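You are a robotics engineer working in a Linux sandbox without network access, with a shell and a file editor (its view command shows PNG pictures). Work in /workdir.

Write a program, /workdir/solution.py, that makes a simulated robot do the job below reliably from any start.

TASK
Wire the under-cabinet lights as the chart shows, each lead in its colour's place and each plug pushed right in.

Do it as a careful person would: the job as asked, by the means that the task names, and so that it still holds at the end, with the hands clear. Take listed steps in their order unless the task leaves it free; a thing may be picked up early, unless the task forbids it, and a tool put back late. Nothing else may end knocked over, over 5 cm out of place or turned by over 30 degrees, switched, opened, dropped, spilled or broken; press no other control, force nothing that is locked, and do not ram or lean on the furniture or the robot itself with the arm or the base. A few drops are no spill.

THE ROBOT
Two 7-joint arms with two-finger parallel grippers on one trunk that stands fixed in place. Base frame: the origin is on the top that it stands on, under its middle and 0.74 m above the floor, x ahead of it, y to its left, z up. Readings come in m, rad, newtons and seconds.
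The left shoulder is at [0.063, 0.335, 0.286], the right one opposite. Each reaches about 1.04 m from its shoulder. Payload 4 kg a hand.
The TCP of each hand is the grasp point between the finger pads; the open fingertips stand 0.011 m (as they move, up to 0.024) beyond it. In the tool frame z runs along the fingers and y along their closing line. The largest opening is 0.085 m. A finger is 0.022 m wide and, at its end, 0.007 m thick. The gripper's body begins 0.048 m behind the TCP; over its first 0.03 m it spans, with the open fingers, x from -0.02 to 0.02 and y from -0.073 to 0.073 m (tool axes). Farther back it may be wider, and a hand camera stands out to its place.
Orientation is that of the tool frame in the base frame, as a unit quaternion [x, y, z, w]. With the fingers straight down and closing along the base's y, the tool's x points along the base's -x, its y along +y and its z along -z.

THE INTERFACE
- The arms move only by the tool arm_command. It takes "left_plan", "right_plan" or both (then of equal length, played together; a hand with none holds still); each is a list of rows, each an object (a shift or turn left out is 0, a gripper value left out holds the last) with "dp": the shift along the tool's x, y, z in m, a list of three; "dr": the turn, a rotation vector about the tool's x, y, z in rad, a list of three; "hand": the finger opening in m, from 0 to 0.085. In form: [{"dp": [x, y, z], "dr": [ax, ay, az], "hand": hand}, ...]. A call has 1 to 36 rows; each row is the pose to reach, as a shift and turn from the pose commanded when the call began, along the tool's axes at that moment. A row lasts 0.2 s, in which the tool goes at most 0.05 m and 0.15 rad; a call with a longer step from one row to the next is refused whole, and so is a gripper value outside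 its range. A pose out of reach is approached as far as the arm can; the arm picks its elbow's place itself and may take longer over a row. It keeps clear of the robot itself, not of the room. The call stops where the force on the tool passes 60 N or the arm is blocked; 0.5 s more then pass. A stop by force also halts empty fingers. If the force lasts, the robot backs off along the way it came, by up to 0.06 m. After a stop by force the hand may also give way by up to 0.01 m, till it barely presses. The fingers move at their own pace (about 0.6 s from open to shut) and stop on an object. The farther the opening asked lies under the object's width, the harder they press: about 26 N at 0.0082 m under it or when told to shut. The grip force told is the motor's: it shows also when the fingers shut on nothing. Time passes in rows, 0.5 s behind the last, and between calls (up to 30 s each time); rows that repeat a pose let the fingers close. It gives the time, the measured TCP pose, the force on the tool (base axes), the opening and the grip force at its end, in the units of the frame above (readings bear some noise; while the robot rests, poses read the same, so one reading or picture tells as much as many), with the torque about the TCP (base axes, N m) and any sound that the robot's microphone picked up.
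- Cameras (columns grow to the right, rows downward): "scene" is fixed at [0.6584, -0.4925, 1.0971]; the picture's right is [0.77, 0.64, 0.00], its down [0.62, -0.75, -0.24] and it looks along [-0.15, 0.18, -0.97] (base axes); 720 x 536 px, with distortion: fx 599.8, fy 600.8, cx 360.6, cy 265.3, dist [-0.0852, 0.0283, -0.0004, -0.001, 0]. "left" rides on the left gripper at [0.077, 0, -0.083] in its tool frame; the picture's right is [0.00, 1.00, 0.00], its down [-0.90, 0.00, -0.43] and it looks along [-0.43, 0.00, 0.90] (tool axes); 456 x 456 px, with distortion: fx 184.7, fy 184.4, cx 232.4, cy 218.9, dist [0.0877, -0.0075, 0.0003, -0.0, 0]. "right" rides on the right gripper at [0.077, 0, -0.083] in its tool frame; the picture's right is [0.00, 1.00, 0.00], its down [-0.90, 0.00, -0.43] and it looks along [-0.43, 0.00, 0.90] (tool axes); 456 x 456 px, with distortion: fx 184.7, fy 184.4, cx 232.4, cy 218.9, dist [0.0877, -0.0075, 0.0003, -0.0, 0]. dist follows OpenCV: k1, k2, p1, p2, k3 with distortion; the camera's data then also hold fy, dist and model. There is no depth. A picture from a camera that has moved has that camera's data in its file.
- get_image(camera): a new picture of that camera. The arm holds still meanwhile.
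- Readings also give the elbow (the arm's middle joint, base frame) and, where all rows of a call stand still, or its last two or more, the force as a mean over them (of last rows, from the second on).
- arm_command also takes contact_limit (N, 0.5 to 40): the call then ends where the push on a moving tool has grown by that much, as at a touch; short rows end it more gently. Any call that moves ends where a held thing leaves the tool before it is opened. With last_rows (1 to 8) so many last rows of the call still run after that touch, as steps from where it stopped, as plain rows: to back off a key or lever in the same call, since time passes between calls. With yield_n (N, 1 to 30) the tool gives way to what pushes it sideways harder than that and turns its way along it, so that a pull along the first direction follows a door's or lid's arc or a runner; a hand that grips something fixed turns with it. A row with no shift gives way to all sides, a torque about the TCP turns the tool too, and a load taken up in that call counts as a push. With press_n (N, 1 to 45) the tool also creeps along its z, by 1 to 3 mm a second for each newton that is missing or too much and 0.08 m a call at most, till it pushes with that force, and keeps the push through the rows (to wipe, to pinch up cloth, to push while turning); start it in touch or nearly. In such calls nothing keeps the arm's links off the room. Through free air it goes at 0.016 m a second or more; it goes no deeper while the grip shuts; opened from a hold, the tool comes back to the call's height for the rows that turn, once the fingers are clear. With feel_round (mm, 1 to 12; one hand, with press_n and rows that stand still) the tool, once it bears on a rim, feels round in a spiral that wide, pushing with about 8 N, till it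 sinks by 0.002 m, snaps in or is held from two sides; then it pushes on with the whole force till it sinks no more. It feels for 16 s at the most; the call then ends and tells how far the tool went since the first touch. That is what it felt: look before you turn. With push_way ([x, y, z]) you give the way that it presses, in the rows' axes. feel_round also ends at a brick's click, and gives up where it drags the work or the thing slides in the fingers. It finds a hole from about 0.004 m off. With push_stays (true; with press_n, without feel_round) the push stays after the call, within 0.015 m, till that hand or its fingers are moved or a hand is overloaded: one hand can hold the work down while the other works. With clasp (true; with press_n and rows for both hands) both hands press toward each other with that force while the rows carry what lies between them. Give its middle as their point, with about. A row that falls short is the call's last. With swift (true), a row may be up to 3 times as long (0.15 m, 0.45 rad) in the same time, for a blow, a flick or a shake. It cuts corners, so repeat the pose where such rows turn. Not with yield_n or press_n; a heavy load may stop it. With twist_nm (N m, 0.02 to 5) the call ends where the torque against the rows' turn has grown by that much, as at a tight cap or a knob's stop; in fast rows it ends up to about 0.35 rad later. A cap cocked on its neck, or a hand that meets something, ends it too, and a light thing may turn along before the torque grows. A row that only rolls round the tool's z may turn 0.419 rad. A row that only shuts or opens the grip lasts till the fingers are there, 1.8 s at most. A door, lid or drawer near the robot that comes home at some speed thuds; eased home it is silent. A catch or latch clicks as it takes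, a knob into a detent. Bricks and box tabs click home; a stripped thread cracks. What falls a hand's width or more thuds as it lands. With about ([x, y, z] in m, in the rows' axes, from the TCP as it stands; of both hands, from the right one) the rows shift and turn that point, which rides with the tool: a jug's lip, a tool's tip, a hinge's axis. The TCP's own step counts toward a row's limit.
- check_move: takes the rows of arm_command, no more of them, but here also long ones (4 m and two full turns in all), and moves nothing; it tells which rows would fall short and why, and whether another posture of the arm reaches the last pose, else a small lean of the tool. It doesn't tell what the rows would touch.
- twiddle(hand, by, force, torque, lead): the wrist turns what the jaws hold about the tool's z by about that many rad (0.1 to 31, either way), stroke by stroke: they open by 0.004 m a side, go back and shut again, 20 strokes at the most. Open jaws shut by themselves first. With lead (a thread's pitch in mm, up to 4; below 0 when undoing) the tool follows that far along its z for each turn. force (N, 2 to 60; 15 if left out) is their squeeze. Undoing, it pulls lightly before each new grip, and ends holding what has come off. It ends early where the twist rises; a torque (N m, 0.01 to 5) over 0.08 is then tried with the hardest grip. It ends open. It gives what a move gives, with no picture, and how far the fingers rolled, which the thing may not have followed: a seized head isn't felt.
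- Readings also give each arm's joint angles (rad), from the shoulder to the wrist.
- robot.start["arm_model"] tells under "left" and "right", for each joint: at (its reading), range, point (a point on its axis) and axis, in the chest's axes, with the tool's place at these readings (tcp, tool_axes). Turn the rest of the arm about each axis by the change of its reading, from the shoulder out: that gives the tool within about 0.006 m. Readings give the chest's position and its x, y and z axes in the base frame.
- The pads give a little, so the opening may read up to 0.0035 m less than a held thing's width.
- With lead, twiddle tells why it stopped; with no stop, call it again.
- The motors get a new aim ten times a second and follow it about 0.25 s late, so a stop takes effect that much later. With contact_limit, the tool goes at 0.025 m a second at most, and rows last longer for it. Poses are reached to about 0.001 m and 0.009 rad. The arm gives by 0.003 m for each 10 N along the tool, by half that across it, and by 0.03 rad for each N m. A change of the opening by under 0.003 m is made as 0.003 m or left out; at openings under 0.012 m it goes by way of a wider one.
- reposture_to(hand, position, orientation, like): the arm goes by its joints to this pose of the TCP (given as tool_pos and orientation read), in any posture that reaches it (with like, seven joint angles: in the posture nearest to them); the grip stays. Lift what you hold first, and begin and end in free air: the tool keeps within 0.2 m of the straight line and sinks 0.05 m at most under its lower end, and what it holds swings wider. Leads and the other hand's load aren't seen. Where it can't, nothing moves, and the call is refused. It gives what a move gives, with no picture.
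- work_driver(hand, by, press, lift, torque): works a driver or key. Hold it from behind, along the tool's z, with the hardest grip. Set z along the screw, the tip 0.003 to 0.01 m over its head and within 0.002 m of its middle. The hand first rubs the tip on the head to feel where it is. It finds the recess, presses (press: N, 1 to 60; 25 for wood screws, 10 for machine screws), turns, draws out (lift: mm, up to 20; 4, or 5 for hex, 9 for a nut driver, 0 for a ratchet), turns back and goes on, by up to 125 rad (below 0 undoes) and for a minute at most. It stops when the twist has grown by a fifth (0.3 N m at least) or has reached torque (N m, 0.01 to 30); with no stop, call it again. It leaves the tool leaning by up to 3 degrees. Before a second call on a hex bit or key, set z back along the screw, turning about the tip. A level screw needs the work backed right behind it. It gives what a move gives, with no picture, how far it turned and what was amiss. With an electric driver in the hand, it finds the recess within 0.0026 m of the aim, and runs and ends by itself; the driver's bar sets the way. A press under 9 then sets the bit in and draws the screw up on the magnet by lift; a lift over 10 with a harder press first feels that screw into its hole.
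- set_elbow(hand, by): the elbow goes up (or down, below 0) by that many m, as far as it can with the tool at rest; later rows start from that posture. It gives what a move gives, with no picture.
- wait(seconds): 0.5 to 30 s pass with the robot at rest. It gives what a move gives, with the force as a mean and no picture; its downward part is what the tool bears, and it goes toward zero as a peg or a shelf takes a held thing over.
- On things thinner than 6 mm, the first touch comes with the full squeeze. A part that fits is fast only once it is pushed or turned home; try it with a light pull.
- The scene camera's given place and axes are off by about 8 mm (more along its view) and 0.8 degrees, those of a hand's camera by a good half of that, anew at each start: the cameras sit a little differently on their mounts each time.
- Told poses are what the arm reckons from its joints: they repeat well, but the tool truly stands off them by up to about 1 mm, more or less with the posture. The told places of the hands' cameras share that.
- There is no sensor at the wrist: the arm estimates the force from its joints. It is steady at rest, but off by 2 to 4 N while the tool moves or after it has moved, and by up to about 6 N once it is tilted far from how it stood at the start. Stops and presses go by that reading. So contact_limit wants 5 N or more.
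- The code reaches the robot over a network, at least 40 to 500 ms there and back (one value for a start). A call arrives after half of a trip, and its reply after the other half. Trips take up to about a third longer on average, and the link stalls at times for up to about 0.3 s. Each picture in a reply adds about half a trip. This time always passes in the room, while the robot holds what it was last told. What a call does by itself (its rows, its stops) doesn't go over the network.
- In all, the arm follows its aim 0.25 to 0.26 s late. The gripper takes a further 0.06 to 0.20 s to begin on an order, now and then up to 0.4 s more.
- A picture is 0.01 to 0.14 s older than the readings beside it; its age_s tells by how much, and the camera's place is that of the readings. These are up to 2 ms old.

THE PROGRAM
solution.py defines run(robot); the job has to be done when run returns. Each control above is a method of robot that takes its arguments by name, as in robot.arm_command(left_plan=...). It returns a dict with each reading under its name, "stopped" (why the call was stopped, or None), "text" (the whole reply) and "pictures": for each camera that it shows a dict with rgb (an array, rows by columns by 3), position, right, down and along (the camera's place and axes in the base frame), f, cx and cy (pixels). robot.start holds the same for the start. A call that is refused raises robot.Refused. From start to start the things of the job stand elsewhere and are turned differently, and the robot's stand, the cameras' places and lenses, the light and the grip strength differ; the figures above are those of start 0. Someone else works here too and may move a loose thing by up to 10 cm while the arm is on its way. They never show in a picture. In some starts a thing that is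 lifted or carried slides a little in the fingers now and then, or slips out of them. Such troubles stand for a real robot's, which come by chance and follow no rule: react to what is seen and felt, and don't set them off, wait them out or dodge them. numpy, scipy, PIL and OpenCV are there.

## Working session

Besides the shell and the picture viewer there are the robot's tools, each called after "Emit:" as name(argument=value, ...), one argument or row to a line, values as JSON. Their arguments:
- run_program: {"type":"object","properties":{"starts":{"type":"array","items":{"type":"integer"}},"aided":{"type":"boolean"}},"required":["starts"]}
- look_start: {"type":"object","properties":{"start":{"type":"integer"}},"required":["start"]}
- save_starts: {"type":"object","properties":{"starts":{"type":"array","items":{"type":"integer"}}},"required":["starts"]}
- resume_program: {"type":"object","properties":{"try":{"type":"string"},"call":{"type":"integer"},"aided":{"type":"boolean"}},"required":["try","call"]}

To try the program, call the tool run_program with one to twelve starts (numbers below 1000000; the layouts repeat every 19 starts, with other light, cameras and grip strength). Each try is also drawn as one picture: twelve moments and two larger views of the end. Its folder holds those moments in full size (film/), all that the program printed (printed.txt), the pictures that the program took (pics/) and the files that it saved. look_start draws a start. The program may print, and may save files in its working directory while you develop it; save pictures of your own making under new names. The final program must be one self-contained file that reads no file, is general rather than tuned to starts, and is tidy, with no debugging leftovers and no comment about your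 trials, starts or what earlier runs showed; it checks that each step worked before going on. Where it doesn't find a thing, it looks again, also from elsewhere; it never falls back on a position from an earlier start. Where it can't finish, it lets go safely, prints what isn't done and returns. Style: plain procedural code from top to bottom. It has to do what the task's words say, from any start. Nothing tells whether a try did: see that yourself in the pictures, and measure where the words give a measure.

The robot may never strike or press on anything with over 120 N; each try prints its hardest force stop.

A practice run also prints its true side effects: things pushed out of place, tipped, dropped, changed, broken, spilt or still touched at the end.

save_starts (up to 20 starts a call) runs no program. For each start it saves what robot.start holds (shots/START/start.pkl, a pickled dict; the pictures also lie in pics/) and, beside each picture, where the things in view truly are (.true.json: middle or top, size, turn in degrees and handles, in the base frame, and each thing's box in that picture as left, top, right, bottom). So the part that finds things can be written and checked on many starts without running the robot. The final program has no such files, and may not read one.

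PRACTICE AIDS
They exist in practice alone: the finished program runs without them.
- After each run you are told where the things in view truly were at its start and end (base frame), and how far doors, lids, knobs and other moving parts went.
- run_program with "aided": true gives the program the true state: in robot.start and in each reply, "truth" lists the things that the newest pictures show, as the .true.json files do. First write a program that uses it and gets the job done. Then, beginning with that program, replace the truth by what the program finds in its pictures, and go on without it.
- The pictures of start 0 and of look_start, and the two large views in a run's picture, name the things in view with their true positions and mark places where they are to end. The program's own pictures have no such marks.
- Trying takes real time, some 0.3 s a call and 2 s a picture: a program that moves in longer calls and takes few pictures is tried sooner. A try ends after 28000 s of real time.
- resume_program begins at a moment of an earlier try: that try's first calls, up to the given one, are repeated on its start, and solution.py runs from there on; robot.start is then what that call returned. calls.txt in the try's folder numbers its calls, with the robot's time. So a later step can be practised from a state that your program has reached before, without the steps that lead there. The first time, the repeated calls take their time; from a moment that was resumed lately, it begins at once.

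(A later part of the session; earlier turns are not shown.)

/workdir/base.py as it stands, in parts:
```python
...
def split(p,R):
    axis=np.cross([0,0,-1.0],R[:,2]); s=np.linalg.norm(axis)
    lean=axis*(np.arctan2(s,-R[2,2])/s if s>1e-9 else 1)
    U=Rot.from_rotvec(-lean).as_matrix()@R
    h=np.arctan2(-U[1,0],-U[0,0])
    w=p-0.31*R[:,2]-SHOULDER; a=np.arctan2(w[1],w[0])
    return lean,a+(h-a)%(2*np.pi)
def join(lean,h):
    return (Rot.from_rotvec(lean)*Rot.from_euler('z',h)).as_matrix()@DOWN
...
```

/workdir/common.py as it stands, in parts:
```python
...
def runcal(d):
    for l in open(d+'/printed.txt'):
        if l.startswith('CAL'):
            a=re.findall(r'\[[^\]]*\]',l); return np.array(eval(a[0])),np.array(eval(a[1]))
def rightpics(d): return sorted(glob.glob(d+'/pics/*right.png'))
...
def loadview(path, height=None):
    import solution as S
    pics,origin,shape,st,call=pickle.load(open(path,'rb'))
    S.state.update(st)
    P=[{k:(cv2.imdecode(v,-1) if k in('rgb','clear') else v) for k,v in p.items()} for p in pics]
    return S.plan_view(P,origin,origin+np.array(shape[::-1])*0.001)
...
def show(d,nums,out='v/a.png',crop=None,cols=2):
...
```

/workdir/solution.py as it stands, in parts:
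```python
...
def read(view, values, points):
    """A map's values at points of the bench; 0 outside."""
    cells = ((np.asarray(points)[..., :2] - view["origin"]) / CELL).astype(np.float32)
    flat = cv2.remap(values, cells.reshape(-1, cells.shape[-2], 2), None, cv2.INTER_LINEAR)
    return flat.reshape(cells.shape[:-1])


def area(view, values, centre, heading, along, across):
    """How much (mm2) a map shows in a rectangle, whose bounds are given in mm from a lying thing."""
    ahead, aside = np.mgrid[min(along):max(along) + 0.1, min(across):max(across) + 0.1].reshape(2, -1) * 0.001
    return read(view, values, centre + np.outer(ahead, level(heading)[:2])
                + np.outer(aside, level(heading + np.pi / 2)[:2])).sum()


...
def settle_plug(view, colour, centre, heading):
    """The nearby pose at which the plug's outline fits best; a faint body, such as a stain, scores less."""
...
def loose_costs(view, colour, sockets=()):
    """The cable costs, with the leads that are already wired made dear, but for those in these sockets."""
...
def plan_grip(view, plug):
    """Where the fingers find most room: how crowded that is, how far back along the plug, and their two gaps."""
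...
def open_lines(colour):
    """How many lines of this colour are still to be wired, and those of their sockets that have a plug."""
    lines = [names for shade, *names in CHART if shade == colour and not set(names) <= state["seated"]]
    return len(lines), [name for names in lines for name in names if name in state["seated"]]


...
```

```bash
cd /workdir && sed -n 1,400p runs/027_start92/log.txt | grep -n -v "survey\|measure_rail" | sed -n 40,200p | cut -c1-210
```

```text
59:  #71 t=149 pick_up [694.7, -219.2, 78.4] F [-2.0, -1.2, -1.0] o 0.0139 26.8 q3 0.201
60:PICK light 3 ([0.0, 0.0, 0.0], [-2.6, -0.0, 19.4])
61:  #72 t=157 carry [856.2, -228.4, 49.7] F [-2.8, 1.2, 0.6] o 0.0139 27.3 q3 0.476
62:  #73 t=158 push_in [856.7, -215.6, 50.6] F [-0.2, 0.3, 0.4] o 0.0139 26.6 q3 0.483
63:  #74 t=163 push_in [857.5, -198.1, 50.1] F [0.1, -0.9, 0.1] o 0.0139 27.3 q3 0.578 the right tool went since the first touch: [0.0002, 0.0097, 0.0005] heard: snap stopped in row 8 (right hand): it sank and 
64:PUSH light 3 True [864.1, -185.9, 31.0]
65:  #75 t=164 let_go [857.4, -198.1, 50.2] F [-0.5, -0.5, 0.5] o 0.0235 0.0 q3 0.578
66:  #76 t=166 let_go [845.7, -195.0, 110.2] F [0.1, 1.8, -0.2] o 0.0235 0.1 q3 0.583
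72:LEADS 7 white 3 ['light 3'] 4(0.95,0.94) 6(0.91,0.90) 10(0.90,0.89) 8.9s
73:  #86 t=193 look_closely [715.9, -241.0, 92.5] F [-0.4, 1.8, 0.3] o 0.0235 0.1 q3 0.26
74:CLOSE 8 0.90 c0/0 [0.0, 4.0, 4.0] [786.8, -271.7] 156 [-0.0, -0.7]
75:  #88 t=198 come_down [773.8, -267.0, 96.0] F [-1.6, 0.4, -0.6] o 0.0235 0.0 q3 -0.215
76:  #89 t=200 come_down [785.8, -272.3, 77.8] F [-1.3, 0.3, -0.4] o 0.0235 0.1 q3 -0.291
77:  #90 t=202 come_down [785.1, -272.3, 27.2] F [-1.3, 0.6, 1.1] o 0.0235 0.1 q3 -0.281
78:  #91 t=204 pick_up [785.0, -272.2, 27.0] F [-1.2, 0.7, 1.2] o 0.0139 26.8 q3 -0.281
79:  #92 t=206 pick_up [784.5, -272.4, 78.7] F [-1.1, -0.3, -0.8] o 0.0139 26.3 q3 -0.293
80:PICK splitter 3 ([180.0, -10.0, 0.0], [1.8, 0.0, 20.0])
81:  #93 t=216 carry [572.1, -227.8, 69.5] F [-1.1, 0.9, 0.1] o 0.0139 26.4 q3 0.035
82:  #94 t=218 carry [573.0, -224.4, 51.4] F [-0.9, -0.4, 1.2] o 0.0139 26.8 q3 0.035
83:  #95 t=219 push_in [572.9, -212.8, 51.6] F [0.1, -0.6, 0.6] o 0.0139 26.9 q3 0.035
84:  #96 t=223 push_in [574.0, -195.4, 51.5] F [-1.3, -2.0, -0.8] o 0.0139 26.8 q3 0.073 the right tool went since the first touch: [0.0001, 0.0088, 0.0006] heard: snap stopped in row 8 (right hand): it sank an
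85:PUSH splitter 3 True [573.1, -185.9, 31.0]
86:  #97 t=224 let_go [574.1, -195.4, 51.5] F [-1.4, -0.5, -1.5] o 0.0235 0.2 q3 0.073
87:  #98 t=225 let_go [573.9, -188.2, 109.7] F [-1.1, 0.0, -1.4] o 0.0235 0.0 q3 0.061
92:LEADS 9 white 3 ['splitter 3', 'light 3'] 6(0.93,0.91) 11(0.90,0.90) 16(0.84,0.79) 9.7s
93:DOUBT ['splitter 3', 'light 3'] -25.7
98:LEADS 10 white 2 [] 5(0.93,0.92) 13(0.90,0.84) 8.2s
99:  #115 t=263 look_closely [578.5, -315.8, 90.4] F [-1.1, -0.1, 0.0] o 0.0235 0.1 q3 0.297
100:CLOSE 11 0.77 c33/50 [0.0, 4.0, 4.0] [655.0, -311.7] -178 [2.5, 0.7]
101:  #117 t=266 come_down [659.8, -311.3, 75.1] F [0.0, 0.9, -0.3] o 0.0235 0.1 q3 0.309
102:  #118 t=268 come_down [660.0, -310.9, 26.8] F [-1.3, -0.2, 3.2] o 0.0241 0.4 q3 0.288
103:  #119 t=270 pick_up [658.6, -314.5, 29.9] F [0.1, 1.2, 0.0] o 0.0128 0.1 q3 0.293 stops so far: 1, the hardest at 60 N stopped in row 1 (right hand): the force on the tool passed its limit at 60 N (the rea
104:  #120 t=273 pick_up [658.3, -317.6, 86.8] F [-2.1, 1.8, -1.9] o 0.0133 0.4 q3 0.304 stops so far: 1, the hardest at 60 N
105:  #121 t=276 pick_up [658.5, -315.7, 30.8] F [0.8, 0.4, 0.7] o 0.0133 0.0 q3 0.279 stops so far: 1, the hardest at 60 N
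106:  #122 t=277 let_go [659.1, -315.4, 31.9] F [1.1, 0.5, 0.2] o 0.022 0.0 q3 0.279 stops so far: 1, the hardest at 60 N
107:  #123 t=278 let_go [658.4, -314.3, 108.5] F [0.1, 1.5, -0.9] o 0.0223 1.1 q3 0.293 stops so far: 1, the hardest at 60 N
108:PICK light 2 None
113:LEADS 12 white 2 [] 6(0.95,0.91) 19(0.85,0.75) 11.9s
114:  #132 t=303 look_closely [577.9, -357.4, 91.9] F [-0.9, -1.0, -0.9] o 0.0252 0.0 q3 0.22 stops so far: 1, the hardest at 60 N
115:CLOSE 13 0.88 c0/0 [0.0, 4.0, 4.0] [654.2, -345.3] -170 [-0.8, 0.7]
116:  #134 t=306 come_down [655.6, -343.6, 76.0] F [-0.5, -0.2, -1.1] o 0.022 0.1 q3 0.218 stops so far: 1, the hardest at 60 N
117:  #135 t=309 come_down [655.5, -343.0, 25.7] F [-1.8, 0.7, 0.4] o 0.022 0.4 q3 0.202 stops so far: 1, the hardest at 60 N
118:  #136 t=310 pick_up [655.4, -343.1, 25.6] F [-1.3, -0.2, 0.1] o 0.0136 26.6 q3 0.202 stops so far: 1, the hardest at 60 N
119:  #137 t=313 pick_up [655.1, -341.8, 77.0] F [-1.8, -0.7, -1.0] o 0.0136 26.8 q3 0.209 stops so far: 1, the hardest at 60 N
120:PICK light 2 ([0.0, 0.0, 0.0], [-2.3, 0.0, 18.6])
121:  #138 t=321 carry [762.4, -227.4, 50.1] F [-1.9, 1.5, 1.5] o 0.0136 26.7 q3 0.579 stops so far: 1, the hardest at 60 N
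122:  #139 t=322 push_in [762.1, -215.5, 50.1] F [-0.2, -1.2, 1.3] o 0.0136 26.0 q3 0.579 stops so far: 1, the hardest at 60 N
123:  #140 t=333 push_in [762.9, -200.2, 52.2] F [-0.7, -1.0, -1.6] o 0.0136 26.6 q3 0.646 the right tool went since the first touch: [-0.0001, 0.0074, 0.0022] stops so far: 1, the hardest at 60 N stopped in ro
124:  #141 t=335 rock_home [763.3, -199.6, 52.1] F [-4.0, -23.4, 4.3] o 0.0139 26.7 q3 0.656 stops so far: 1, the hardest at 60 N
125:  #142 t=337 rock_home [763.0, -198.9, 50.3] F [-3.3, -25.1, 2.3] o 0.0136 26.8 q3 0.602 heard: snap stops so far: 1, the hardest at 60 N
126:  #143 t=339 ease_off [763.1, -199.3, 49.9] F [0.5, -2.5, -1.7] o 0.0136 26.9 q3 0.585 stops so far: 1, the hardest at 60 N
127:PUSH light 2 True [764.1, -185.9, 31.0]
128:  #144 t=340 let_go [762.6, -198.9, 50.8] F [-2.0, -2.4, 0.1] o 0.0232 0.0 q3 0.588 stops so far: 1, the hardest at 60 N
129:  #145 t=342 let_go [760.8, -196.8, 110.1] F [-0.4, 0.9, -1.2] o 0.0235 0.1 q3 0.59 stops so far: 1, the hardest at 60 N
130:  #146 t=346 look_at_sockets [722.9, -267.2, 99.7] F [-0.8, 1.5, 0.8] o 0.0235 0.2 q3 0.115 stops so far: 1, the hardest at 60 N
131:  #147 t=348 look_at_sockets [714.1, -281.5, 97.8] F [-0.5, 0.3, 0.8] o 0.0235 0.1 q3 -0.009 stops so far: 1, the hardest at 60 N
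132:  #149 t=349 look_at_sockets [843.5, -280.4, 94.7] F [-0.8, 0.9, 1.0] o 0.0235 0.2 q3 -0.005 stops so far: 1, the hardest at 60 N
133:  #151 t=352 look_at_sockets [511.3, -282.8, 97.4] F [-1.4, 1.4, 1.5] o 0.0235 0.1 q3 0.002 stops so far: 1, the hardest at 60 N
134:  #153 t=353 look_at_sockets [334.8, -282.0, 96.9] F [0.0, 0.8, 0.8] o 0.0235 0.0 q3 -0.024 stops so far: 1, the hardest at 60 N
135:SOCKETS {'light 2': -1.3, 'light 3': inf, 'splitter IN': -0.9, 'splitter 3': inf, 'dimmer OUT': -0.7} seated 5 pops 2 set()
136:  #155 t=359 come_down [772.0, -218.5, 111.2] F [-1.0, 0.8, 0.4] o 0.0235 0.1 q3 0.688 stops so far: 1, the hardest at 60 N
137:  #156 t=361 come_down [859.9, -205.5, 92.6] F [-1.9, 1.1, -1.0] o 0.0235 0.2 q3 0.775 stops so far: 1, the hardest at 60 N
138:  #157 t=365 come_down [860.5, -206.5, 43.4] F [0.2, 0.9, -0.5] o 0.0235 0.1 q3 0.785 stops so far: 1, the hardest at 60 N
139:  #158 t=366 come_down [858.2, -205.1, 42.0] F [0.3, 1.3, 0.4] o 0.0235 0.1 q3 0.784 stops so far: 1, the hardest at 60 N
140:  #159 t=367 grip_seated [858.2, -205.1, 41.8] F [0.4, 1.2, 0.5] o 0.0 22.1 q3 0.784 stops so far: 1, the hardest at 60 N
141:  #160 t=368 let_go [858.2, -205.1, 41.8] F [0.4, 1.3, 0.4] o 0.0241 0.0 q3 0.784 stops so far: 1, the hardest at 60 N
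142:  #161 t=370 let_go [845.5, -204.4, 109.4] F [-2.0, 1.6, -0.8] o 0.0241 0.1 q3 0.796 stops so far: 1, the hardest at 60 N
143:RESEAT light 3 inf False True False
144:  #162 t=373 come_down [571.9, -204.0, 92.8] F [-1.3, 2.0, 0.5] o 0.0241 0.1 q3 0.799 stops so far: 1, the hardest at 60 N
145:  #163 t=375 come_down [573.0, -206.0, 43.6] F [-0.3, -1.1, -0.1] o 0.0241 0.2 q3 0.744 stops so far: 1, the hardest at 60 N
146:  #164 t=376 grip_seated [573.0, -206.0, 44.1] F [-1.6, -0.3, 0.9] o 0.0 22.2 q3 0.745 stops so far: 1, the hardest at 60 N
147:  #165 t=378 let_go [573.0, -206.1, 44.1] F [-1.5, -0.2, 1.0] o 0.0241 0.1 q3 0.745 stops so far: 1, the hardest at 60 N
148:  #166 t=379 let_go [573.4, -206.3, 110.4] F [-1.4, -0.2, -0.8] o 0.0241 0.1 q3 0.799 stops so far: 1, the hardest at 60 N
149:RESEAT splitter 3 inf False True False
155:LEADS 14 white 3 ['light 2'] 7(0.90,0.93) 7(0.92,0.89) 9.3s
156:  #176 t=405 look_closely [584.2, -368.2, 91.5] F [-1.8, 0.8, 0.9] o 0.0241 0.0 q3 0.553 stops so far: 1, the hardest at 60 N
157:CLOSE 15 0.90 c0/0 [0.0, 4.0, 4.0] [660.6, -375.8] 175 [2.9, 1.0]
158:  #178 t=407 come_down [666.4, -375.0, 75.8] F [-0.6, 0.6, 0.3] o 0.0209 0.1 q3 0.555 stops so far: 1, the hardest at 60 N
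159:  #179 t=410 come_down [666.4, -375.1, 25.2] F [-0.3, 2.5, 0.6] o 0.0209 0.1 q3 0.52 stops so far: 1, the hardest at 60 N
160:  #180 t=411 pick_up [666.4, -375.1, 25.0] F [-0.3, 2.6, 0.6] o 0.0136 26.9 q3 0.52 stops so far: 1, the hardest at 60 N
161:  #181 t=414 pick_up [667.0, -375.2, 75.8] F [-1.1, -0.3, 0.5] o 0.0136 26.4 q3 0.538 stops so far: 1, the hardest at 60 N
162:PICK splitter 2 ([0.0, 0.0, 0.0], [-3.0, 0.0, 18.0])
163:  #182 t=423 carry [532.2, -229.2, 47.2] F [-0.6, 1.1, 0.7] o 0.0136 26.5 q3 0.88 stops so far: 1, the hardest at 60 N
164:  #183 t=425 push_in [532.3, -217.0, 49.7] F [-0.9, -0.3, -0.1] o 0.0136 26.2 q3 0.881 stops so far: 1, the hardest at 60 N
165:  #184 t=429 push_in [533.0, -200.6, 49.9] F [-0.8, -2.0, -0.2] o 0.0136 26.5 q3 0.92 the right tool went since the first touch: [0.0002, 0.0089, 0.001] heard: snap stops so far: 1, the hardest at 60 N stop
166:PUSH splitter 2 True [532.1, -185.9, 31.0]
167:  #185 t=430 let_go [533.0, -200.5, 49.9] F [-1.1, -1.0, 0.1] o 0.0235 0.0 q3 0.918 stops so far: 1, the hardest at 60 N
168:  #186 t=431 let_go [532.8, -198.1, 110.2] F [-0.9, -0.1, -0.3] o 0.0235 0.0 q3 0.983 stops so far: 1, the hardest at 60 N
174:LEADS 16 white 3 ['splitter 2', 'light 2'] 7(0.91,0.91) 9(0.90,0.90) 10.0s
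175:DOUBT ['splitter 2', 'light 2'] -18.0
180:LEADS 17 white 2 [] 10(0.93,0.79) 7.0s
181:  #204 t=472 look_closely [456.2, -396.3, 91.8] F [-0.3, -0.7, -0.8] o 0.0235 0.0 q3 0.524 stops so far: 1, the hardest at 60 N
182:CLOSE 18 0.90 c67/55 [4.0, 2.0, 4.0] [529.0, -373.5] 17 [-1.1, 0.5]
183:  #206 t=476 come_down [522.4, -375.9, 75.7] F [-2.1, 0.6, 0.0] o 0.0197 0.0 q3 0.487 stops so far: 1, the hardest at 60 N
184:  #207 t=478 come_down [521.7, -375.9, 25.3] F [-1.0, -1.0, -0.4] o 0.0197 0.1 q3 0.422 stops so far: 1, the hardest at 60 N
185:  #208 t=480 pick_up [521.6, -376.0, 26.4] F [-0.4, 0.5, -0.4] o 0.0136 26.8 q3 0.422 stops so far: 1, the hardest at 60 N
186:  #209 t=482 pick_up [521.3, -376.1, 78.3] F [-0.7, 0.4, -1.8] o 0.0136 26.7 q3 0.494 stops so far: 1, the hardest at 60 N
187:PICK light 1 ([180.0, 0.0, 0.0], [6.9, -0.0, 19.4])
188:  #210 t=492 carry [664.2, -233.9, 60.5] F [-0.2, 0.3, -0.3] o 0.0136 27.2 q3 0.166 stops so far: 1, the hardest at 60 N
189:  #211 t=493 carry [663.0, -232.5, 50.8] F [-0.1, -0.2, 0.7] o 0.0136 26.9 q3 0.164 stops so far: 1, the hardest at 60 N
190:  #212 t=494 push_in [663.8, -220.0, 51.5] F [-0.1, -0.8, -0.1] o 0.0136 26.6 q3 0.162 stops so far: 1, the hardest at 60 N
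191:  #213 t=498 push_in [664.8, -204.0, 50.8] F [-0.4, 1.0, -0.9] o 0.0136 26.6 q3 0.206 the right tool went since the first touch: [0.0002, 0.0098, 0.0002] heard: snap stops so far: 1, the hardest at 60 N sto
192:PUSH light 1 True [664.1, -185.9, 31.0]
193:  #214 t=500 let_go [664.7, -204.2, 52.1] F [-0.6, 1.1, 0.8] o 0.0235 0.0 q3 0.206 stops so far: 1, the hardest at 60 N
194:  #215 t=501 let_go [665.0, -201.9, 109.5] F [-0.9, -0.3, -0.4] o 0.0235 0.1 q3 0.204 stops so far: 1, the hardest at 60 N
199:LEADS 19 white 2 ['light 1'] 14(0.90,0.75) 7.4s
200:  #224 t=523 look_closely [515.2, -226.5, 132.9] F [-2.6, 0.0, 1.0] o 0.0235 0.1 q3 0.668 stops so far: 1, the hardest at 60 N
201:  #225 t=524 look_closely [525.7, -220.7, 91.0] F [-0.9, 0.8, -0.4] o 0.0235 0.0 q3 0.651 stops so far: 1, the hardest at 60 N
202:CLOSE 20 0.91 c101/78 [4.0, 4.0, 2.0] [550.5, -293.2] 109 [-0.5, 0.1]
203:  #227 t=526 come_down [552.1, -299.7, 74.6] F [1.1, 1.2, 0.4] o 0.0197 0.1 q3 0.628 stops so far: 1, the hardest at 60 N
204:  #228 t=528 come_down [552.7, -299.1, 27.0] F [-2.1, 2.7, 5.3] o 0.0197 0.1 q3 0.567 stops so far: 1, the hardest at 60 N
205:  #229 t=529 come_down [553.0, -299.1, 27.2] F [-1.8, 3.2, 3.1] o 0.0197 0.0 q3 0.569 stops so far: 1, the hardest at 60 N
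206:  #230 t=530 pick_up [553.3, -299.2, 27.2] F [0.3, 2.3, 2.7] o 0.0139 26.9 q3 0.569 stops so far: 1, the hardest at 60 N
207:  #231 t=533 pick_up [554.7, -299.7, 77.5] F [-0.1, 0.4, 1.1] o 0.0139 26.7 q3 0.625 stops so far: 1, the hardest at 60 N
208:PICK splitter 1 ([0.0, 0.0, 0.0], [-6.9, 0.0, 20.2])
209:  #232 t=538 carry [491.6, -233.3, 50.0] F [0.2, -0.4, 2.2] o 0.0139 26.9 q3 0.698 stops so far: 1, the hardest at 60 N
210:  #233 t=540 push_in [492.5, -221.0, 50.4] F [1.1, -0.3, 0.2] o 0.0139 26.4 q3 0.7 stops so far: 1, the hardest at 60 N
211:  #234 t=545 push_in [492.3, -199.5, 51.0] F [-1.5, -1.1, 0.4] o 0.0136 27.0 q3 0.808 the right tool went since the first touch: [0.0, 0.0122, 0.0003] heard: snap stops so far: 1, the hardest at 60 N stoppe
212:PUSH splitter 1 True [491.1, -185.9, 31.0]
213:  #235 t=546 let_go [492.3, -199.5, 51.0] F [-1.7, -0.3, 0.0] o 0.0235 0.1 q3 0.808 stops so far: 1, the hardest at 60 N
214:  #236 t=548 let_go [492.8, -194.3, 110.3] F [1.1, -0.1, 0.0] o 0.0235 0.0 q3 0.88 stops so far: 1, the hardest at 60 N
220:LEADS 21 white 2 ['splitter 1', 'light 1'] 8(0.90,0.90) 6.5s
221:DOUBT ['splitter 1', 'light 1'] -6.8
226:LEADS 22 black 1 [] 6(0.92,0.88) 2.8s
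227:  #254 t=581 look_closely [255.3, -242.1, 108.5] F [-0.5, 1.0, 0.7] o 0.0235 0.0 q3 0.29 stops so far: 1, the hardest at 60 N
228:CLOSE 23 0.91 c0/0 [0.0, 4.0, 4.0] [306.8, -247.6] -4 [0.2, -0.1]
229:  #256 t=584 come_down [306.3, -247.8, 76.4] F [-0.1, -0.4, 0.9] o 0.0235 0.1 q3 0.265 stops so far: 1, the hardest at 60 N
230:  #257 t=586 come_down [305.5, -247.9, 26.6] F [-0.7, 0.2, -0.4] o 0.0235 0.1 q3 0.15 stops so far: 1, the hardest at 60 N
231:  #258 t=587 pick_up [305.4, -247.9, 26.6] F [-0.9, 0.2, -0.5] o 0.0139 26.7 q3 0.15 stops so far: 1, the hardest at 60 N
232:  #259 t=590 pick_up [305.1, -247.6, 77.6] F [-1.3, 0.7, 0.0] o 0.0139 26.7 q3 0.264 stops so far: 1, the hardest at 60 N
233:PICK driver OUT ([180.0, -5.0, 0.0], [3.3, -0.0, 19.4])
234:  #260 t=594 carry [279.2, -227.9, 49.9] F [-0.9, 1.0, 0.9] o 0.0139 26.9 q3 -0.12 stops so far: 1, the hardest at 60 N
235:  #261 t=596 push_in [279.5, -215.0, 50.2] F [-0.7, 0.1, -1.1] o 0.0139 26.6 q3 -0.126 stops so far: 1, the hardest at 60 N
236:  #262 t=600 push_in [279.9, -199.0, 50.7] F [-0.1, 0.6, -1.5] o 0.0139 27.4 q3 -0.066 the right tool went since the first touch: [0.0, 0.0093, 0.0002] heard: snap stops so far: 1, the hardest at 60 N stopp
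237:PUSH driver OUT True [277.1, -186.0, 31.0]
238:  #263 t=601 let_go [279.9, -199.0, 50.7] F [-0.3, 0.5, -0.4] o 0.0235 0.0 q3 -0.066 stops so far: 1, the hardest at 60 N
239:  #264 t=602 let_go [282.8, -194.5, 111.4] F [-0.2, 0.6, -1.5] o 0.0235 0.1 q3 -0.113 stops so far: 1, the hardest at 60 N
244:LEADS 24 black 1 ['driver OUT'] 9(0.90,0.88) 4.7s
245:  #273 t=618 look_closely [307.4, -318.8, 97.4] F [0.9, -0.8, -0.1] o 0.0235 0.0 q3 0.241 stops so far: 1, the hardest at 60 N
246:CLOSE 25 0.79 c26/0 [0.0, 4.0, 4.0] [355.9, -267.7] 41 [-0.5, -0.7]
247:  #275 t=624 come_down [346.2, -278.5, 96.1] F [0.2, 0.4, 0.4] o 0.0235 0.0 q3 0.929 stops so far: 1, the hardest at 60 N
248:  #276 t=625 come_down [353.2, -270.2, 75.7] F [-0.1, -0.8, 0.3] o 0.0235 0.1 q3 1.009 stops so far: 1, the hardest at 60 N
249:  #277 t=628 come_down [353.4, -270.2, 25.2] F [-1.2, 0.8, 0.3] o 0.0235 0.0 q3 0.806 stops so far: 1, the hardest at 60 N
250:  #278 t=629 pick_up [353.4, -270.2, 25.3] F [-1.0, 0.8, 0.3] o 0.0139 26.9 q3 0.806 stops so far: 1, the hardest at 60 N
251:  #279 t=632 pick_up [353.4, -270.5, 76.4] F [0.6, 0.6, -1.5] o 0.0136 26.4 q3 1.002 stops so far: 1, the hardest at 60 N
252:PICK dimmer IN ([0.0, 0.0, 0.0], [-2.7, 0.0, 18.3])
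253:  #280 t=635 carry [341.8, -229.1, 48.9] F [-0.2, 0.7, -0.1] o 0.0136 27.4 q3 0.651 stops so far: 1, the hardest at 60 N
254:  #281 t=636 push_in [342.0, -217.0, 49.0] F [0.5, -1.2, -0.1] o 0.0136 26.8 q3 0.656 stops so far: 1, the hardest at 60 N
255:  #282 t=641 push_in [342.8, -200.4, 49.6] F [-0.2, 0.7, -0.9] o 0.0136 26.5 q3 0.745 the right tool went since the first touch: [0.0001, 0.0087, 0.0006] heard: snap stops so far: 1, the hardest at 60 N sto
256:PUSH dimmer IN True [342.1, -186.0, 31.0]
257:  #283 t=642 let_go [342.8, -200.4, 49.6] F [0.0, 1.2, -0.6] o 0.0235 0.0 q3 0.745 stops so far: 1, the hardest at 60 N
258:  #284 t=643 let_go [342.8, -198.4, 110.6] F [0.2, -0.1, 0.5] o 0.0235 0.1 q3 0.944 stops so far: 1, the hardest at 60 N
259:  #285 t=648 look_at_sockets [652.4, -269.5, 100.0] F [-1.9, 0.8, -0.8] o 0.0235 0.1 q3 0.086 stops so far: 1, the hardest at 60 N
260:  #286 t=649 look_at_sockets [713.9, -283.8, 97.5] F [0.1, -0.2, -0.3] o 0.0235 0.2 q3 -0.045 stops so far: 1, the hardest at 60 N
261:  #288 t=651 look_at_sockets [511.2, -283.1, 98.5] F [-0.5, 1.0, 0.9] o 0.0235 0.1 q3 -0.054 stops so far: 1, the hardest at 60 N
262:  #290 t=653 look_at_sockets [335.3, -282.6, 98.1] F [-1.4, 0.1, -0.2] o 0.0235 0.1 q3 -0.089 stops so far: 1, the hardest at 60 N
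263:SOCKETS {'light 1': -1.3, 'light 2': -1.1, 'splitter IN': -1.0, 'splitter 1': -1.7, 'splitter 2': -1.6, 'driver OUT': -0.9, 'dimmer IN': -1.1, 'dimmer OUT': -0.7} seated 8 pops 0 set()
268:LEADS 26 white 1 []  4.6s
269:STRAY 70 11.8s
274:LEADS 27 white 1 []  5.8s
275:PULL 28 ([560.9, -233.1, 24.0], [52.0, -30.0, -0.0])
```

```bash
cd /workdir && python3 -c "
from common import *
show('027_start92',[10,11,12],crop=(330,800))
"; grep -n "^119 \|^118 \|^120 " runs/027_start92/calls.txt | cut -c1-400
```

```text
118:118 268.3 s arm_command
119:119 269.7 s arm_command
120:120 272.7 s arm_command
```

View /workdir/v/a.png

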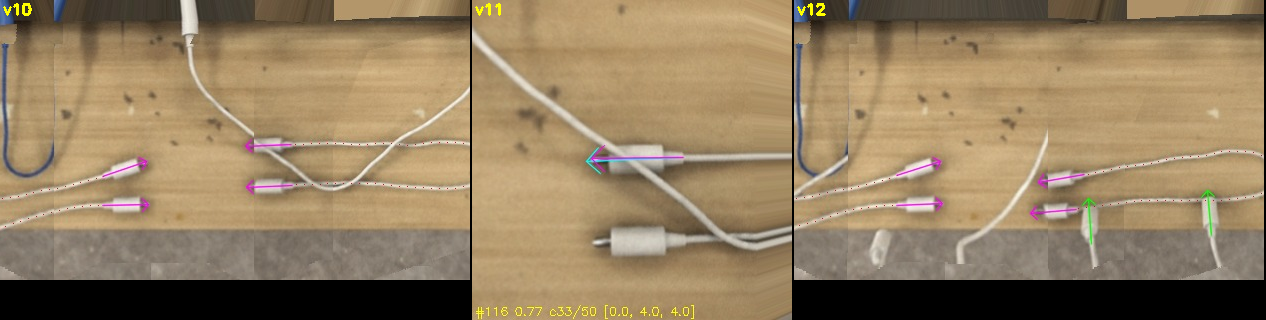

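```bash
cd /workdir && cat t_cr3.py; cat t_f.py; ls runs | cut -d_ -f1 | uniq -c
```

```text
from common import *
import solution as S, pickle
rows=[]
for d in sorted(glob.glob('runs/018_*')+glob.glob('runs/025_*')):
    L=open(d+'/log.txt').read().split('\n'); col=None
    for i,l in enumerate(L):
        if l.startswith('LEADS'): col=l.split()[2]
        m=re.match(r'CLOSE (\d+) ([\d.]+) c(\d+)/(\d+) \[.*?\] (\[.*?\]) (-?\d+) (\[.*?\])',l)
        if m:
            j=next((k for k in range(i+1,len(L)) if L[k].startswith(('PICK','PULL'))),None)
            if j is None: continue
            nxt=L[j]; o='pull' if nxt.startswith('PULL') else ('fail' if nxt.endswith('None') else 'ok')
            if o=='ok':
                k=next((k for k in range(j+1,len(L)) if L[k].startswith(('LEADS','SOCKETS'))),len(L)); seg='\n'.join(L[j:k])
                if 'PUTDOWN' in seg or ' False' in seg or 'pop' in seg.replace('pops','') or re.search('carry.*stopped',seg): o='poor'
            v=loadview(f'{d}/v{int(m[1]):02d}.pkl'); c=(np.array(eval(m[5]))+eval(m[7]))/1000
            p=S.settle_plug(v,col,c,np.radians(int(m[6])))
            n,back,l_,r_=S.plan_grip(v,p)
            dist=min([np.linalg.norm(S.on_rail(S.state['rail'],S.SOCKETS[s],-0.036,0)[:2]-p['centre']) for s in S.state['seated']]+[1])
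            fing=sum(S.area(v,v['clutter'],p['centre'],p['heading'],(-14-back*1000,9-back*1000),(9*s,(15+g*1000)*s)) for s,g in ((1,l_),(-1,r_)))
            rows.append((d[5:8]+'/'+d[-2:]+':'+m[1],o,round(n),round(dist*1000),round(fing)))
pickle.dump(rows,open('v/cr.pkl','wb'))
for r in sorted(rows,key=lambda r:r[3]):
    if r[2]<=120 and (r[4]>8 or r[1] in('fail','poor')): print(*r)
from common import *
import sys
ims=[]
for d in sorted(glob.glob(f'runs/{int(sys.argv[1]):03d}_*')):
    L=open(d+'/log.txt').read().split('\n')
    for i,l in enumerate(L):
        bad=(l.startswith('PICK') and l.endswith('None')) or (l.startswith('PUSH') and 'False' in l)
        if bad or (l.startswith('CLOSE') and 'gone' in l):
            j=max(k for k in range(i+1) if L[k].startswith('CLOSE')); n=int(L[j].split()[1])
            print(d[-7:],n,l[:24],'|',' ; '.join(re.sub(r' q3.*?(stopped|$)',r' \1',x.split(' ',4)[4])[:75] for x in L[j+1:i] if ('pick_up' in x or 'stopped' in x) and x.startswith('  #'))[:330])
            im=cv2.imread(glob.glob(f'{d}/v{n:02d}_close.jpg')[0]); cv2.putText(im,f'{d[-2:]}:{n} {l[:4]}',(3,16),0,0.55,(0,255,255),2); ims.append(cv2.resize(im,(266,266)))
while len(ims)%6: ims.append(ims[0]*0)
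cv2.imwrite('v/a.png',np.vstack([np.hstack(ims[k:k+6]) for k in range(0,len(ims),6)]))
      1 002
      1 003
      1 004
      1 005
      1 006
      8 007
      8 008
      6 009
      6 010
      6 011
      4 012
      6 013
      1 014
      1 015
      6 016
      6 017
     12 018
      1 019
      1 020
      1 021
      1 022
      1 023
      1 024
     12 025
      1 026
     12 027
```

```bash
cd /workdir && cat > t_cross.py <<'EOF'
from common import *
import solution as S, pickle
rows=[]
for d in sorted(glob.glob('runs/018_*')+glob.glob('runs/025_*')+glob.glob('runs/027_*')):
    L=open(d+'/log.txt').read().split('\n'); col=None
    for i,l in enumerate(L):
        if l.startswith('LEADS'): col=l.split()[2]
        m=re.match(r'CLOSE (\d+) ([\d.]+) c(\d+)/(\d+) \[.*?\] (\[.*?\]) (-?\d+) (\[.*?\])',l)
        if m:
            j=next((k for k in range(i+1,len(L)) if L[k].startswith(('PICK','PULL'))),None)
            if j is None: continue
            nxt=L[j]; o='pull' if nxt.startswith('PULL') else ('fail' if nxt.endswith('None') else 'ok')
            seg0='\n'.join(L[i:j])
            if 'passed its limit' in seg0: o='BANG'
            if o=='ok':
                k=next((k for k in range(j+1,len(L)) if L[k].startswith(('LEADS','SOCKETS'))),len(L)); seg='\n'.join(L[j:k])
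                if 'PUTDOWN' in seg or ' False' in seg or 'pop' in seg.replace('pops','') or re.search('carry.*stopped',seg): o='poor'
            try: v=loadview(f'{d}/v{int(m[1]):02d}.pkl')
            except Exception as e: continue
            c=(np.array(eval(m[5]))+eval(m[7]))/1000
            p=S.settle_plug(v,col,c,np.radians(int(m[6])))
            n,back,l_,r_=S.plan_grip(v,p)
            side=[S.area(v,v['clutter'],p['centre'],p['heading'],(-26,24),(10*s,13*s)) for s in (1,-1)]
            fing=[S.area(v,v['clutter'],p['centre'],p['heading'],(-14-back*1000,9-back*1000),(10*s,(15+g*1000)*s)) for s,g in ((1,l_),(-1,r_))]
            cd=[x for x in L[i:j] if 'come_down' in x]
            z=fz=0
            if cd:
                a=re.findall(r'\[[^\]]*\]',cd[-1]); z=eval(a[0])[2]; fz=eval(a[1])[2]
            rows.append((d[5:8]+'/'+d[-2:]+':'+m[1],o,round(n),[round(x) for x in side],[round(x) for x in fing],z,fz))
pickle.dump(rows,open('v/cr.pkl','wb'))
print(len(rows))
for r in sorted(rows,key=lambda r:-min(r[3])):
    if r[1]!='pull' and (min(r[3])>3 or r[1] in('fail','poor','BANG')): print(*r)
EOF
python3 t_cross.py
```

```text
455
018/49:18 fail 504 [57, 36] [47, 3] 27.3 3.8
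025/69:28 ok 39 [26, 42] [0, 0] 28.4 4.6
025/65:19 poor 96 [24, 26] [0, 0] 24.7 0.3
027/88:28 ok 39 [24, 53] [0, 0] 27.1 1.7
018/54:10 fail 35 [23, 24] [35, 0] 26.5 3.3
025/65:34 ok 54 [23, 82] [0, 7] 25.0 0.3
027/92:11 BANG 33 [23, 24] [33, 0] 26.8 3.2
025/65:15 fail 255 [31, 22] [0, 44] 32.5 1.0
018/48:16 fail 171 [48, 21] [0, 2] 38.0 0.7
018/42:20 fail 221 [20, 21] [0, 44] 37.6 1.8
018/43:10 ok 64 [36, 20] [17, 10] 26.8 4.0
018/49:16 poor 150 [17, 20] [0, 4] 24.1 2.7
025/64:31 fail 348 [44, 17] [80, 33] 35.7 2.6
025/71:14 fail 270 [18, 16] [38, 19] 36.0 4.5
027/83:27 fail 480 [16, 17] [33, 52] 37.1 5.9
027/91:27 ok 155 [17, 15] [0, 0] 24.9 1.8
018/43:21 ok 231 [24, 13] [43, 0] 27.5 2.0
018/51:16 ok 8 [35, 13] [1, 0] 26.3 -0.3
025/58:22 ok 40 [13, 17] [0, 0] 25.2 1.0
027/78:8 ok 38 [17, 13] [31, 2] 27.5 3.8
027/91:31 ok 38 [15, 13] [36, 0] 26.8 5.6
025/75:4 ok 27 [12, 12] [0, 25] 27.4 1.6
027/81:23 poor 75 [11, 26] [0, 50] 28.0 6.0
025/71:36 ok 40 [9, 13] [0, 0] 24.8 1.5
025/68:20 ok 75 [8, 43] [0, 68] 27.3 4.4
018/49:28 ok 35 [13, 5] [0, 4] 25.3 0.5
025/70:16 ok 0 [18, 4] [0, 0] 26.0 0.1
025/75:16 BANG 295 [2, 30] [0, 57] 27.5 3.5
018/49:20 fail 439 [46, 1] [51, 0] 27.5 2.8
018/38:16 fail 60 [41, 0] [44, 0] 25.9 -0.5
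018/39:17 fail 128 [88, 0] [68, 0] 34.2 2.9
018/40:16 fail 483 [174, 0] [96, 0] 37.2 2.5
018/40:23 poor 0 [0, 0] [0, 0] 28.5 0.4
018/42:24 poor 0 [0, 0] [0, 0] 29.0 0.7
018/43:14 fail 73 [24, 0] [43, 0] 30.7 0.4
018/47:19 fail 56 [29, 0] [54, 0] 37.7 2.1
018/51:18 poor 3 [0, 0] [0, 0] 28.1 0.6
018/54:12 fail 39 [40, 0] [39, 0] 25.6 3.4
018/54:23 poor 2 [0, 42] [0, 2] 26.3 2.1
025/60:6 fail 0 [0, 0] [0, 0] 29.4 1.8
025/60:12 poor 0 [0, 0] [0, 0] 31.7 0.9
025/64:2 poor 9 [0, 0] [0, 0] 29.0 0.7
025/64:4 poor 0 [0, 0] [0, 0] 30.2 0.5
025/64:18 fail 15 [53, 0] [12, 0] 30.0 11.5
025/65:8 poor 48 [17, 0] [46, 0] 27.3 1.8
025/69:8 poor 0 [0, 0] [0, 0] 28.3 1.9
025/69:12 poor 92 [0, 127] [0, 92] 25.4 1.8
025/69:18 fail 64 [68, 0] [64, 0] 33.6 -1.1
025/70:18 poor 4 [0, 0] [0, 0] 29.7 0.5
025/72:6 fail 20 [0, 0] [0, 0] 30.0 -0.1
027/76:21 fail 59 [29, 0] [57, 0] 37.6 0.3
027/80:23 fail 123 [80, 0] [98, 0] 33.5 1.8
027/81:11 poor 21 [0, 20] [0, 19] 28.4 6.0
027/83:40 poor 78 [0, 34] [0, 44] 25.1 0.8
027/84:8 poor 50 [22, 0] [48, 0] 27.5 3.1
027/85:8 poor 0 [0, 0] [0, 0] 27.7 0.3
027/85:21 fail 194 [144, 0] [135, 0] 36.4 3.7
027/88:18 fail 72 [55, 0] [28, 0] 37.5 3.3
027/90:11 fail 94 [69, 0] [31, 0] 37.7 1.8
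027/90:18 fail 303 [58, 0] [98, 0] 31.1 1.0
027/90:36 poor 31 [0, 0] [0, 0] 26.4 0.4
027/92:32 poor 11 [0, 0] [0, 0] 27.4 -0.2
027/92:34 poor 0 [0, 0] [0, 0] 25.8 0.5
027/92:41 poor 0 [0, 0] [0, 0] 28.0 -0.1
```

```bash
cd /workdir && cat > t_sheet.py <<'EOF'
from common import *
import sys
ims=[]
for a in sys.argv[1:]:
    run,rest=a.split('/'); s,n=rest.split(':')
    d=glob.glob(f'runs/{run}_start*{s}')[0]
    im=cv2.imread(glob.glob(f'{d}/v{int(n):02d}_close.jpg')[0]); cv2.putText(im,a,(3,16),0,0.55,(0,255,255),2); ims.append(cv2.resize(im,(266,266)))
while len(ims)%6: ims.append(ims[0]*0)
cv2.imwrite('v/a.png',np.vstack([np.hstack(ims[k:k+6]) for k in range(0,len(ims),6)]))
EOF
python3 t_sheet.py 025/69:28 025/65:19 027/88:28 018/54:10 025/65:34 027/92:11 018/43:10 027/91:27 018/51:16 025/58:22 027/78:8 027/91:31 025/75:4 027/81:23 025/68:20 025/75:16 018/54:12 018/38:16
```

```text
(no output)
```

View /workdir/v/a.png

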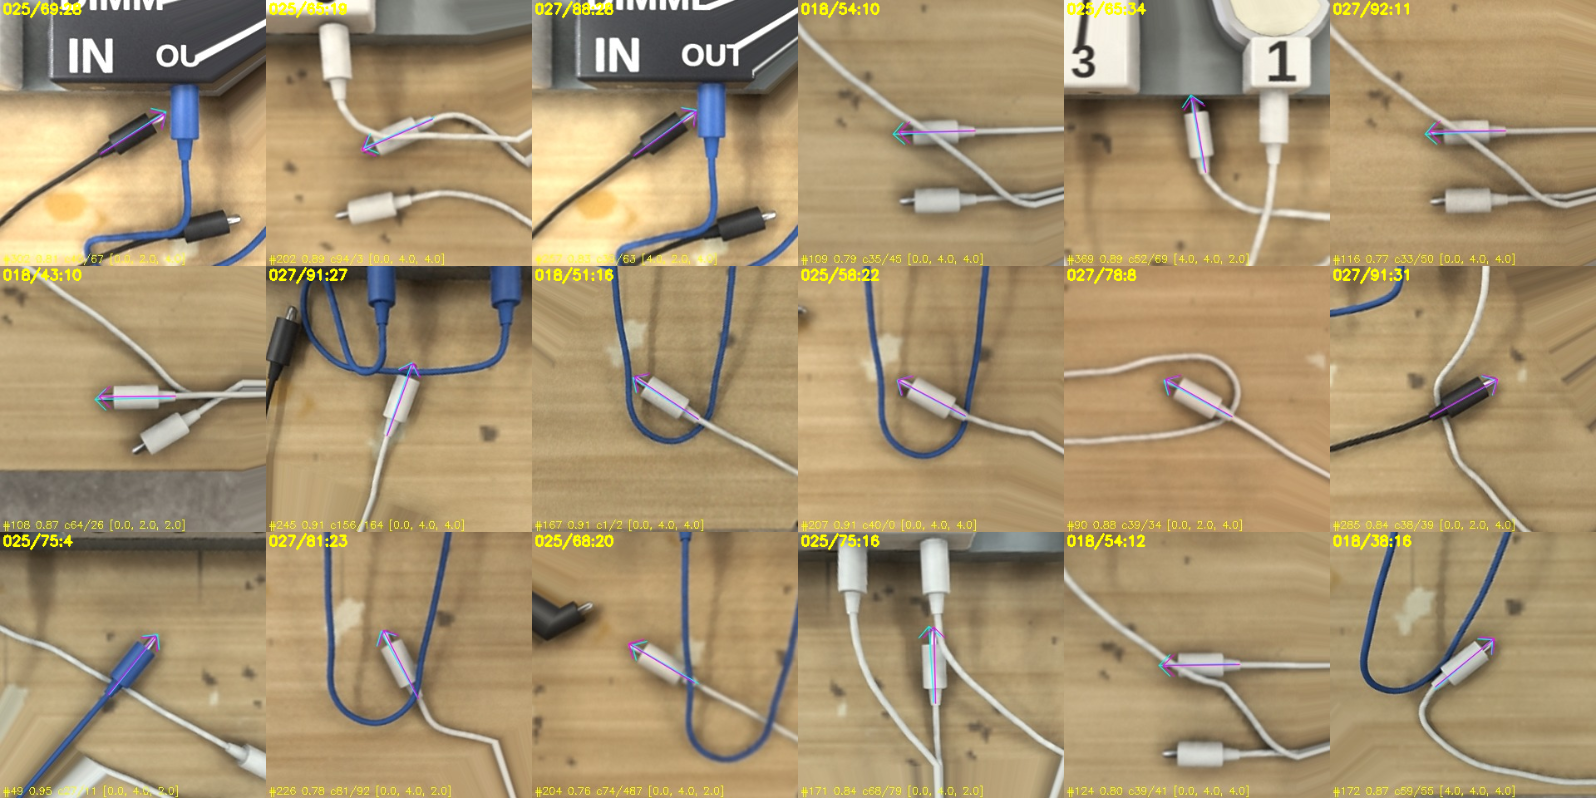

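```bash
cd /workdir && cat > t_cross2.py <<'EOF'
from common import *
import solution as S, pickle, sys
rows=[]
ds=sorted(glob.glob('runs/018_*')+glob.glob('runs/025_*')+glob.glob('runs/027_*'))[int(sys.argv[1])::2]
for d in ds:
    L=open(d+'/log.txt').read().split('\n'); col=None
    for i,l in enumerate(L):
        if l.startswith('LEADS'): col=l.split()[2]; sv=int(l.split()[1])
        m=re.match(r'CLOSE (\d+) ([\d.]+) c(\d+)/(\d+) \[.*?\] (\[.*?\]) (-?\d+) (\[.*?\])',l)
        if m and col=='white':
            j=next((k for k in range(i+1,len(L)) if L[k].startswith(('PICK','PULL'))),None)
            if j is None: continue
            nxt=L[j]; o='pull' if nxt.startswith('PULL') else ('fail' if nxt.endswith('None') else 'ok')
            if 'passed its limit' in '\n'.join(L[i:j]): o='BANG'
            if o=='ok':
                k=next((k for k in range(j+1,len(L)) if L[k].startswith(('LEADS','SOCKETS'))),len(L)); seg='\n'.join(L[j:k])
                if 'PUTDOWN' in seg or ' False' in seg or 'pop' in seg.replace('pops','') or re.search('carry.*stopped',seg): o='poor'
            v=loadview(f'{d}/v{sv:02d}.pkl')
            S.loose_costs(v,'white',S.open_lines('white')[1])
            c=(np.array(eval(m[5]))+eval(m[7]))/1000; h=np.radians(int(m[6]))
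            w=[round(S.area(v,v['wired'],c,h,a,b)) for a,b in (((-12,12),(-5,5)),((-14,9),(-9,9)),((-14,9),(10,19)),((-14,9),(-10,-19)))]
            if sum(w): print(d[5:8]+'/'+d[-2:]+':'+m[1],o,m[3],w,flush=True)
EOF
(python3 t_cross2.py 0 > v/x0.txt & python3 t_cross2.py 1 > v/x1.txt; wait); cat v/x0.txt v/x1.txt | sort -t[ -k2 -n -r
```

```text
025/74:10 pull 125 [128, 123, 0, 0]
027/90:36 poor 31 [120, 133, 0, 0]
025/65:19 poor 94 [97, 136, 0, 15]
025/75:16 BANG 68 [72, 88, 0, 67]
018/54:10 fail 35 [66, 75, 73, 0]
018/54:23 poor 2 [60, 123, 0, 0]
027/90:27 pull 332 [56, 97, 51, 51]
025/71:14 fail 114 [56, 97, 52, 51]
027/92:11 BANG 33 [51, 61, 82, 0]
018/54:12 fail 39 [20, 55, 78, 0]
025/65:15 fail 79 [12, 49, 0, 57]
025/75:18 pull 146 [10, 55, 0, 80]
025/74:19 ok 30 [7, 54, 82, 41]
018/54:14 pull 57 [3, 32, 95, 0]
027/91:24 pull 660 [2, 4, 5, 81]
027/92:50 ok 17 [0, 0, 123, 0]
027/92:20 ok 101 [0, 25, 0, 102]
027/88:11 ok 89 [0, 0, 0, 123]
027/84:18 ok 15 [0, 0, 0, 4]
027/83:33 pull 962 [0, 10, 209, 0]
027/81:11 poor 22 [0, 0, 0, 50]
027/80:11 ok 23 [0, 2, 0, 74]
025/75:10 ok 5 [0, 0, 0, 24]
025/74:13 ok 2 [0, 0, 12, 0]
025/71:38 ok 116 [0, 0, 123, 0]
025/70:10 ok 77 [0, 8, 117, 0]
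025/69:12 poor 92 [0, 1, 0, 120]
025/63:16 pull 151 [0, 0, 0, 124]
025/63:10 ok 3 [0, 0, 0, 42]
018/52:12 pull 521 [0, 0, 0, 80]
018/51:10 ok 62 [0, 17, 105, 0]
018/49:25 pull 328 [0, 0, 0, 28]
018/49:22 pull 301 [0, 0, 0, 27]
018/45:42 ok 92 [0, 29, 0, 97]
018/43:10 ok 64 [0, 0, 0, 37]
018/42:10 ok 28 [0, 3, 0, 74]
```

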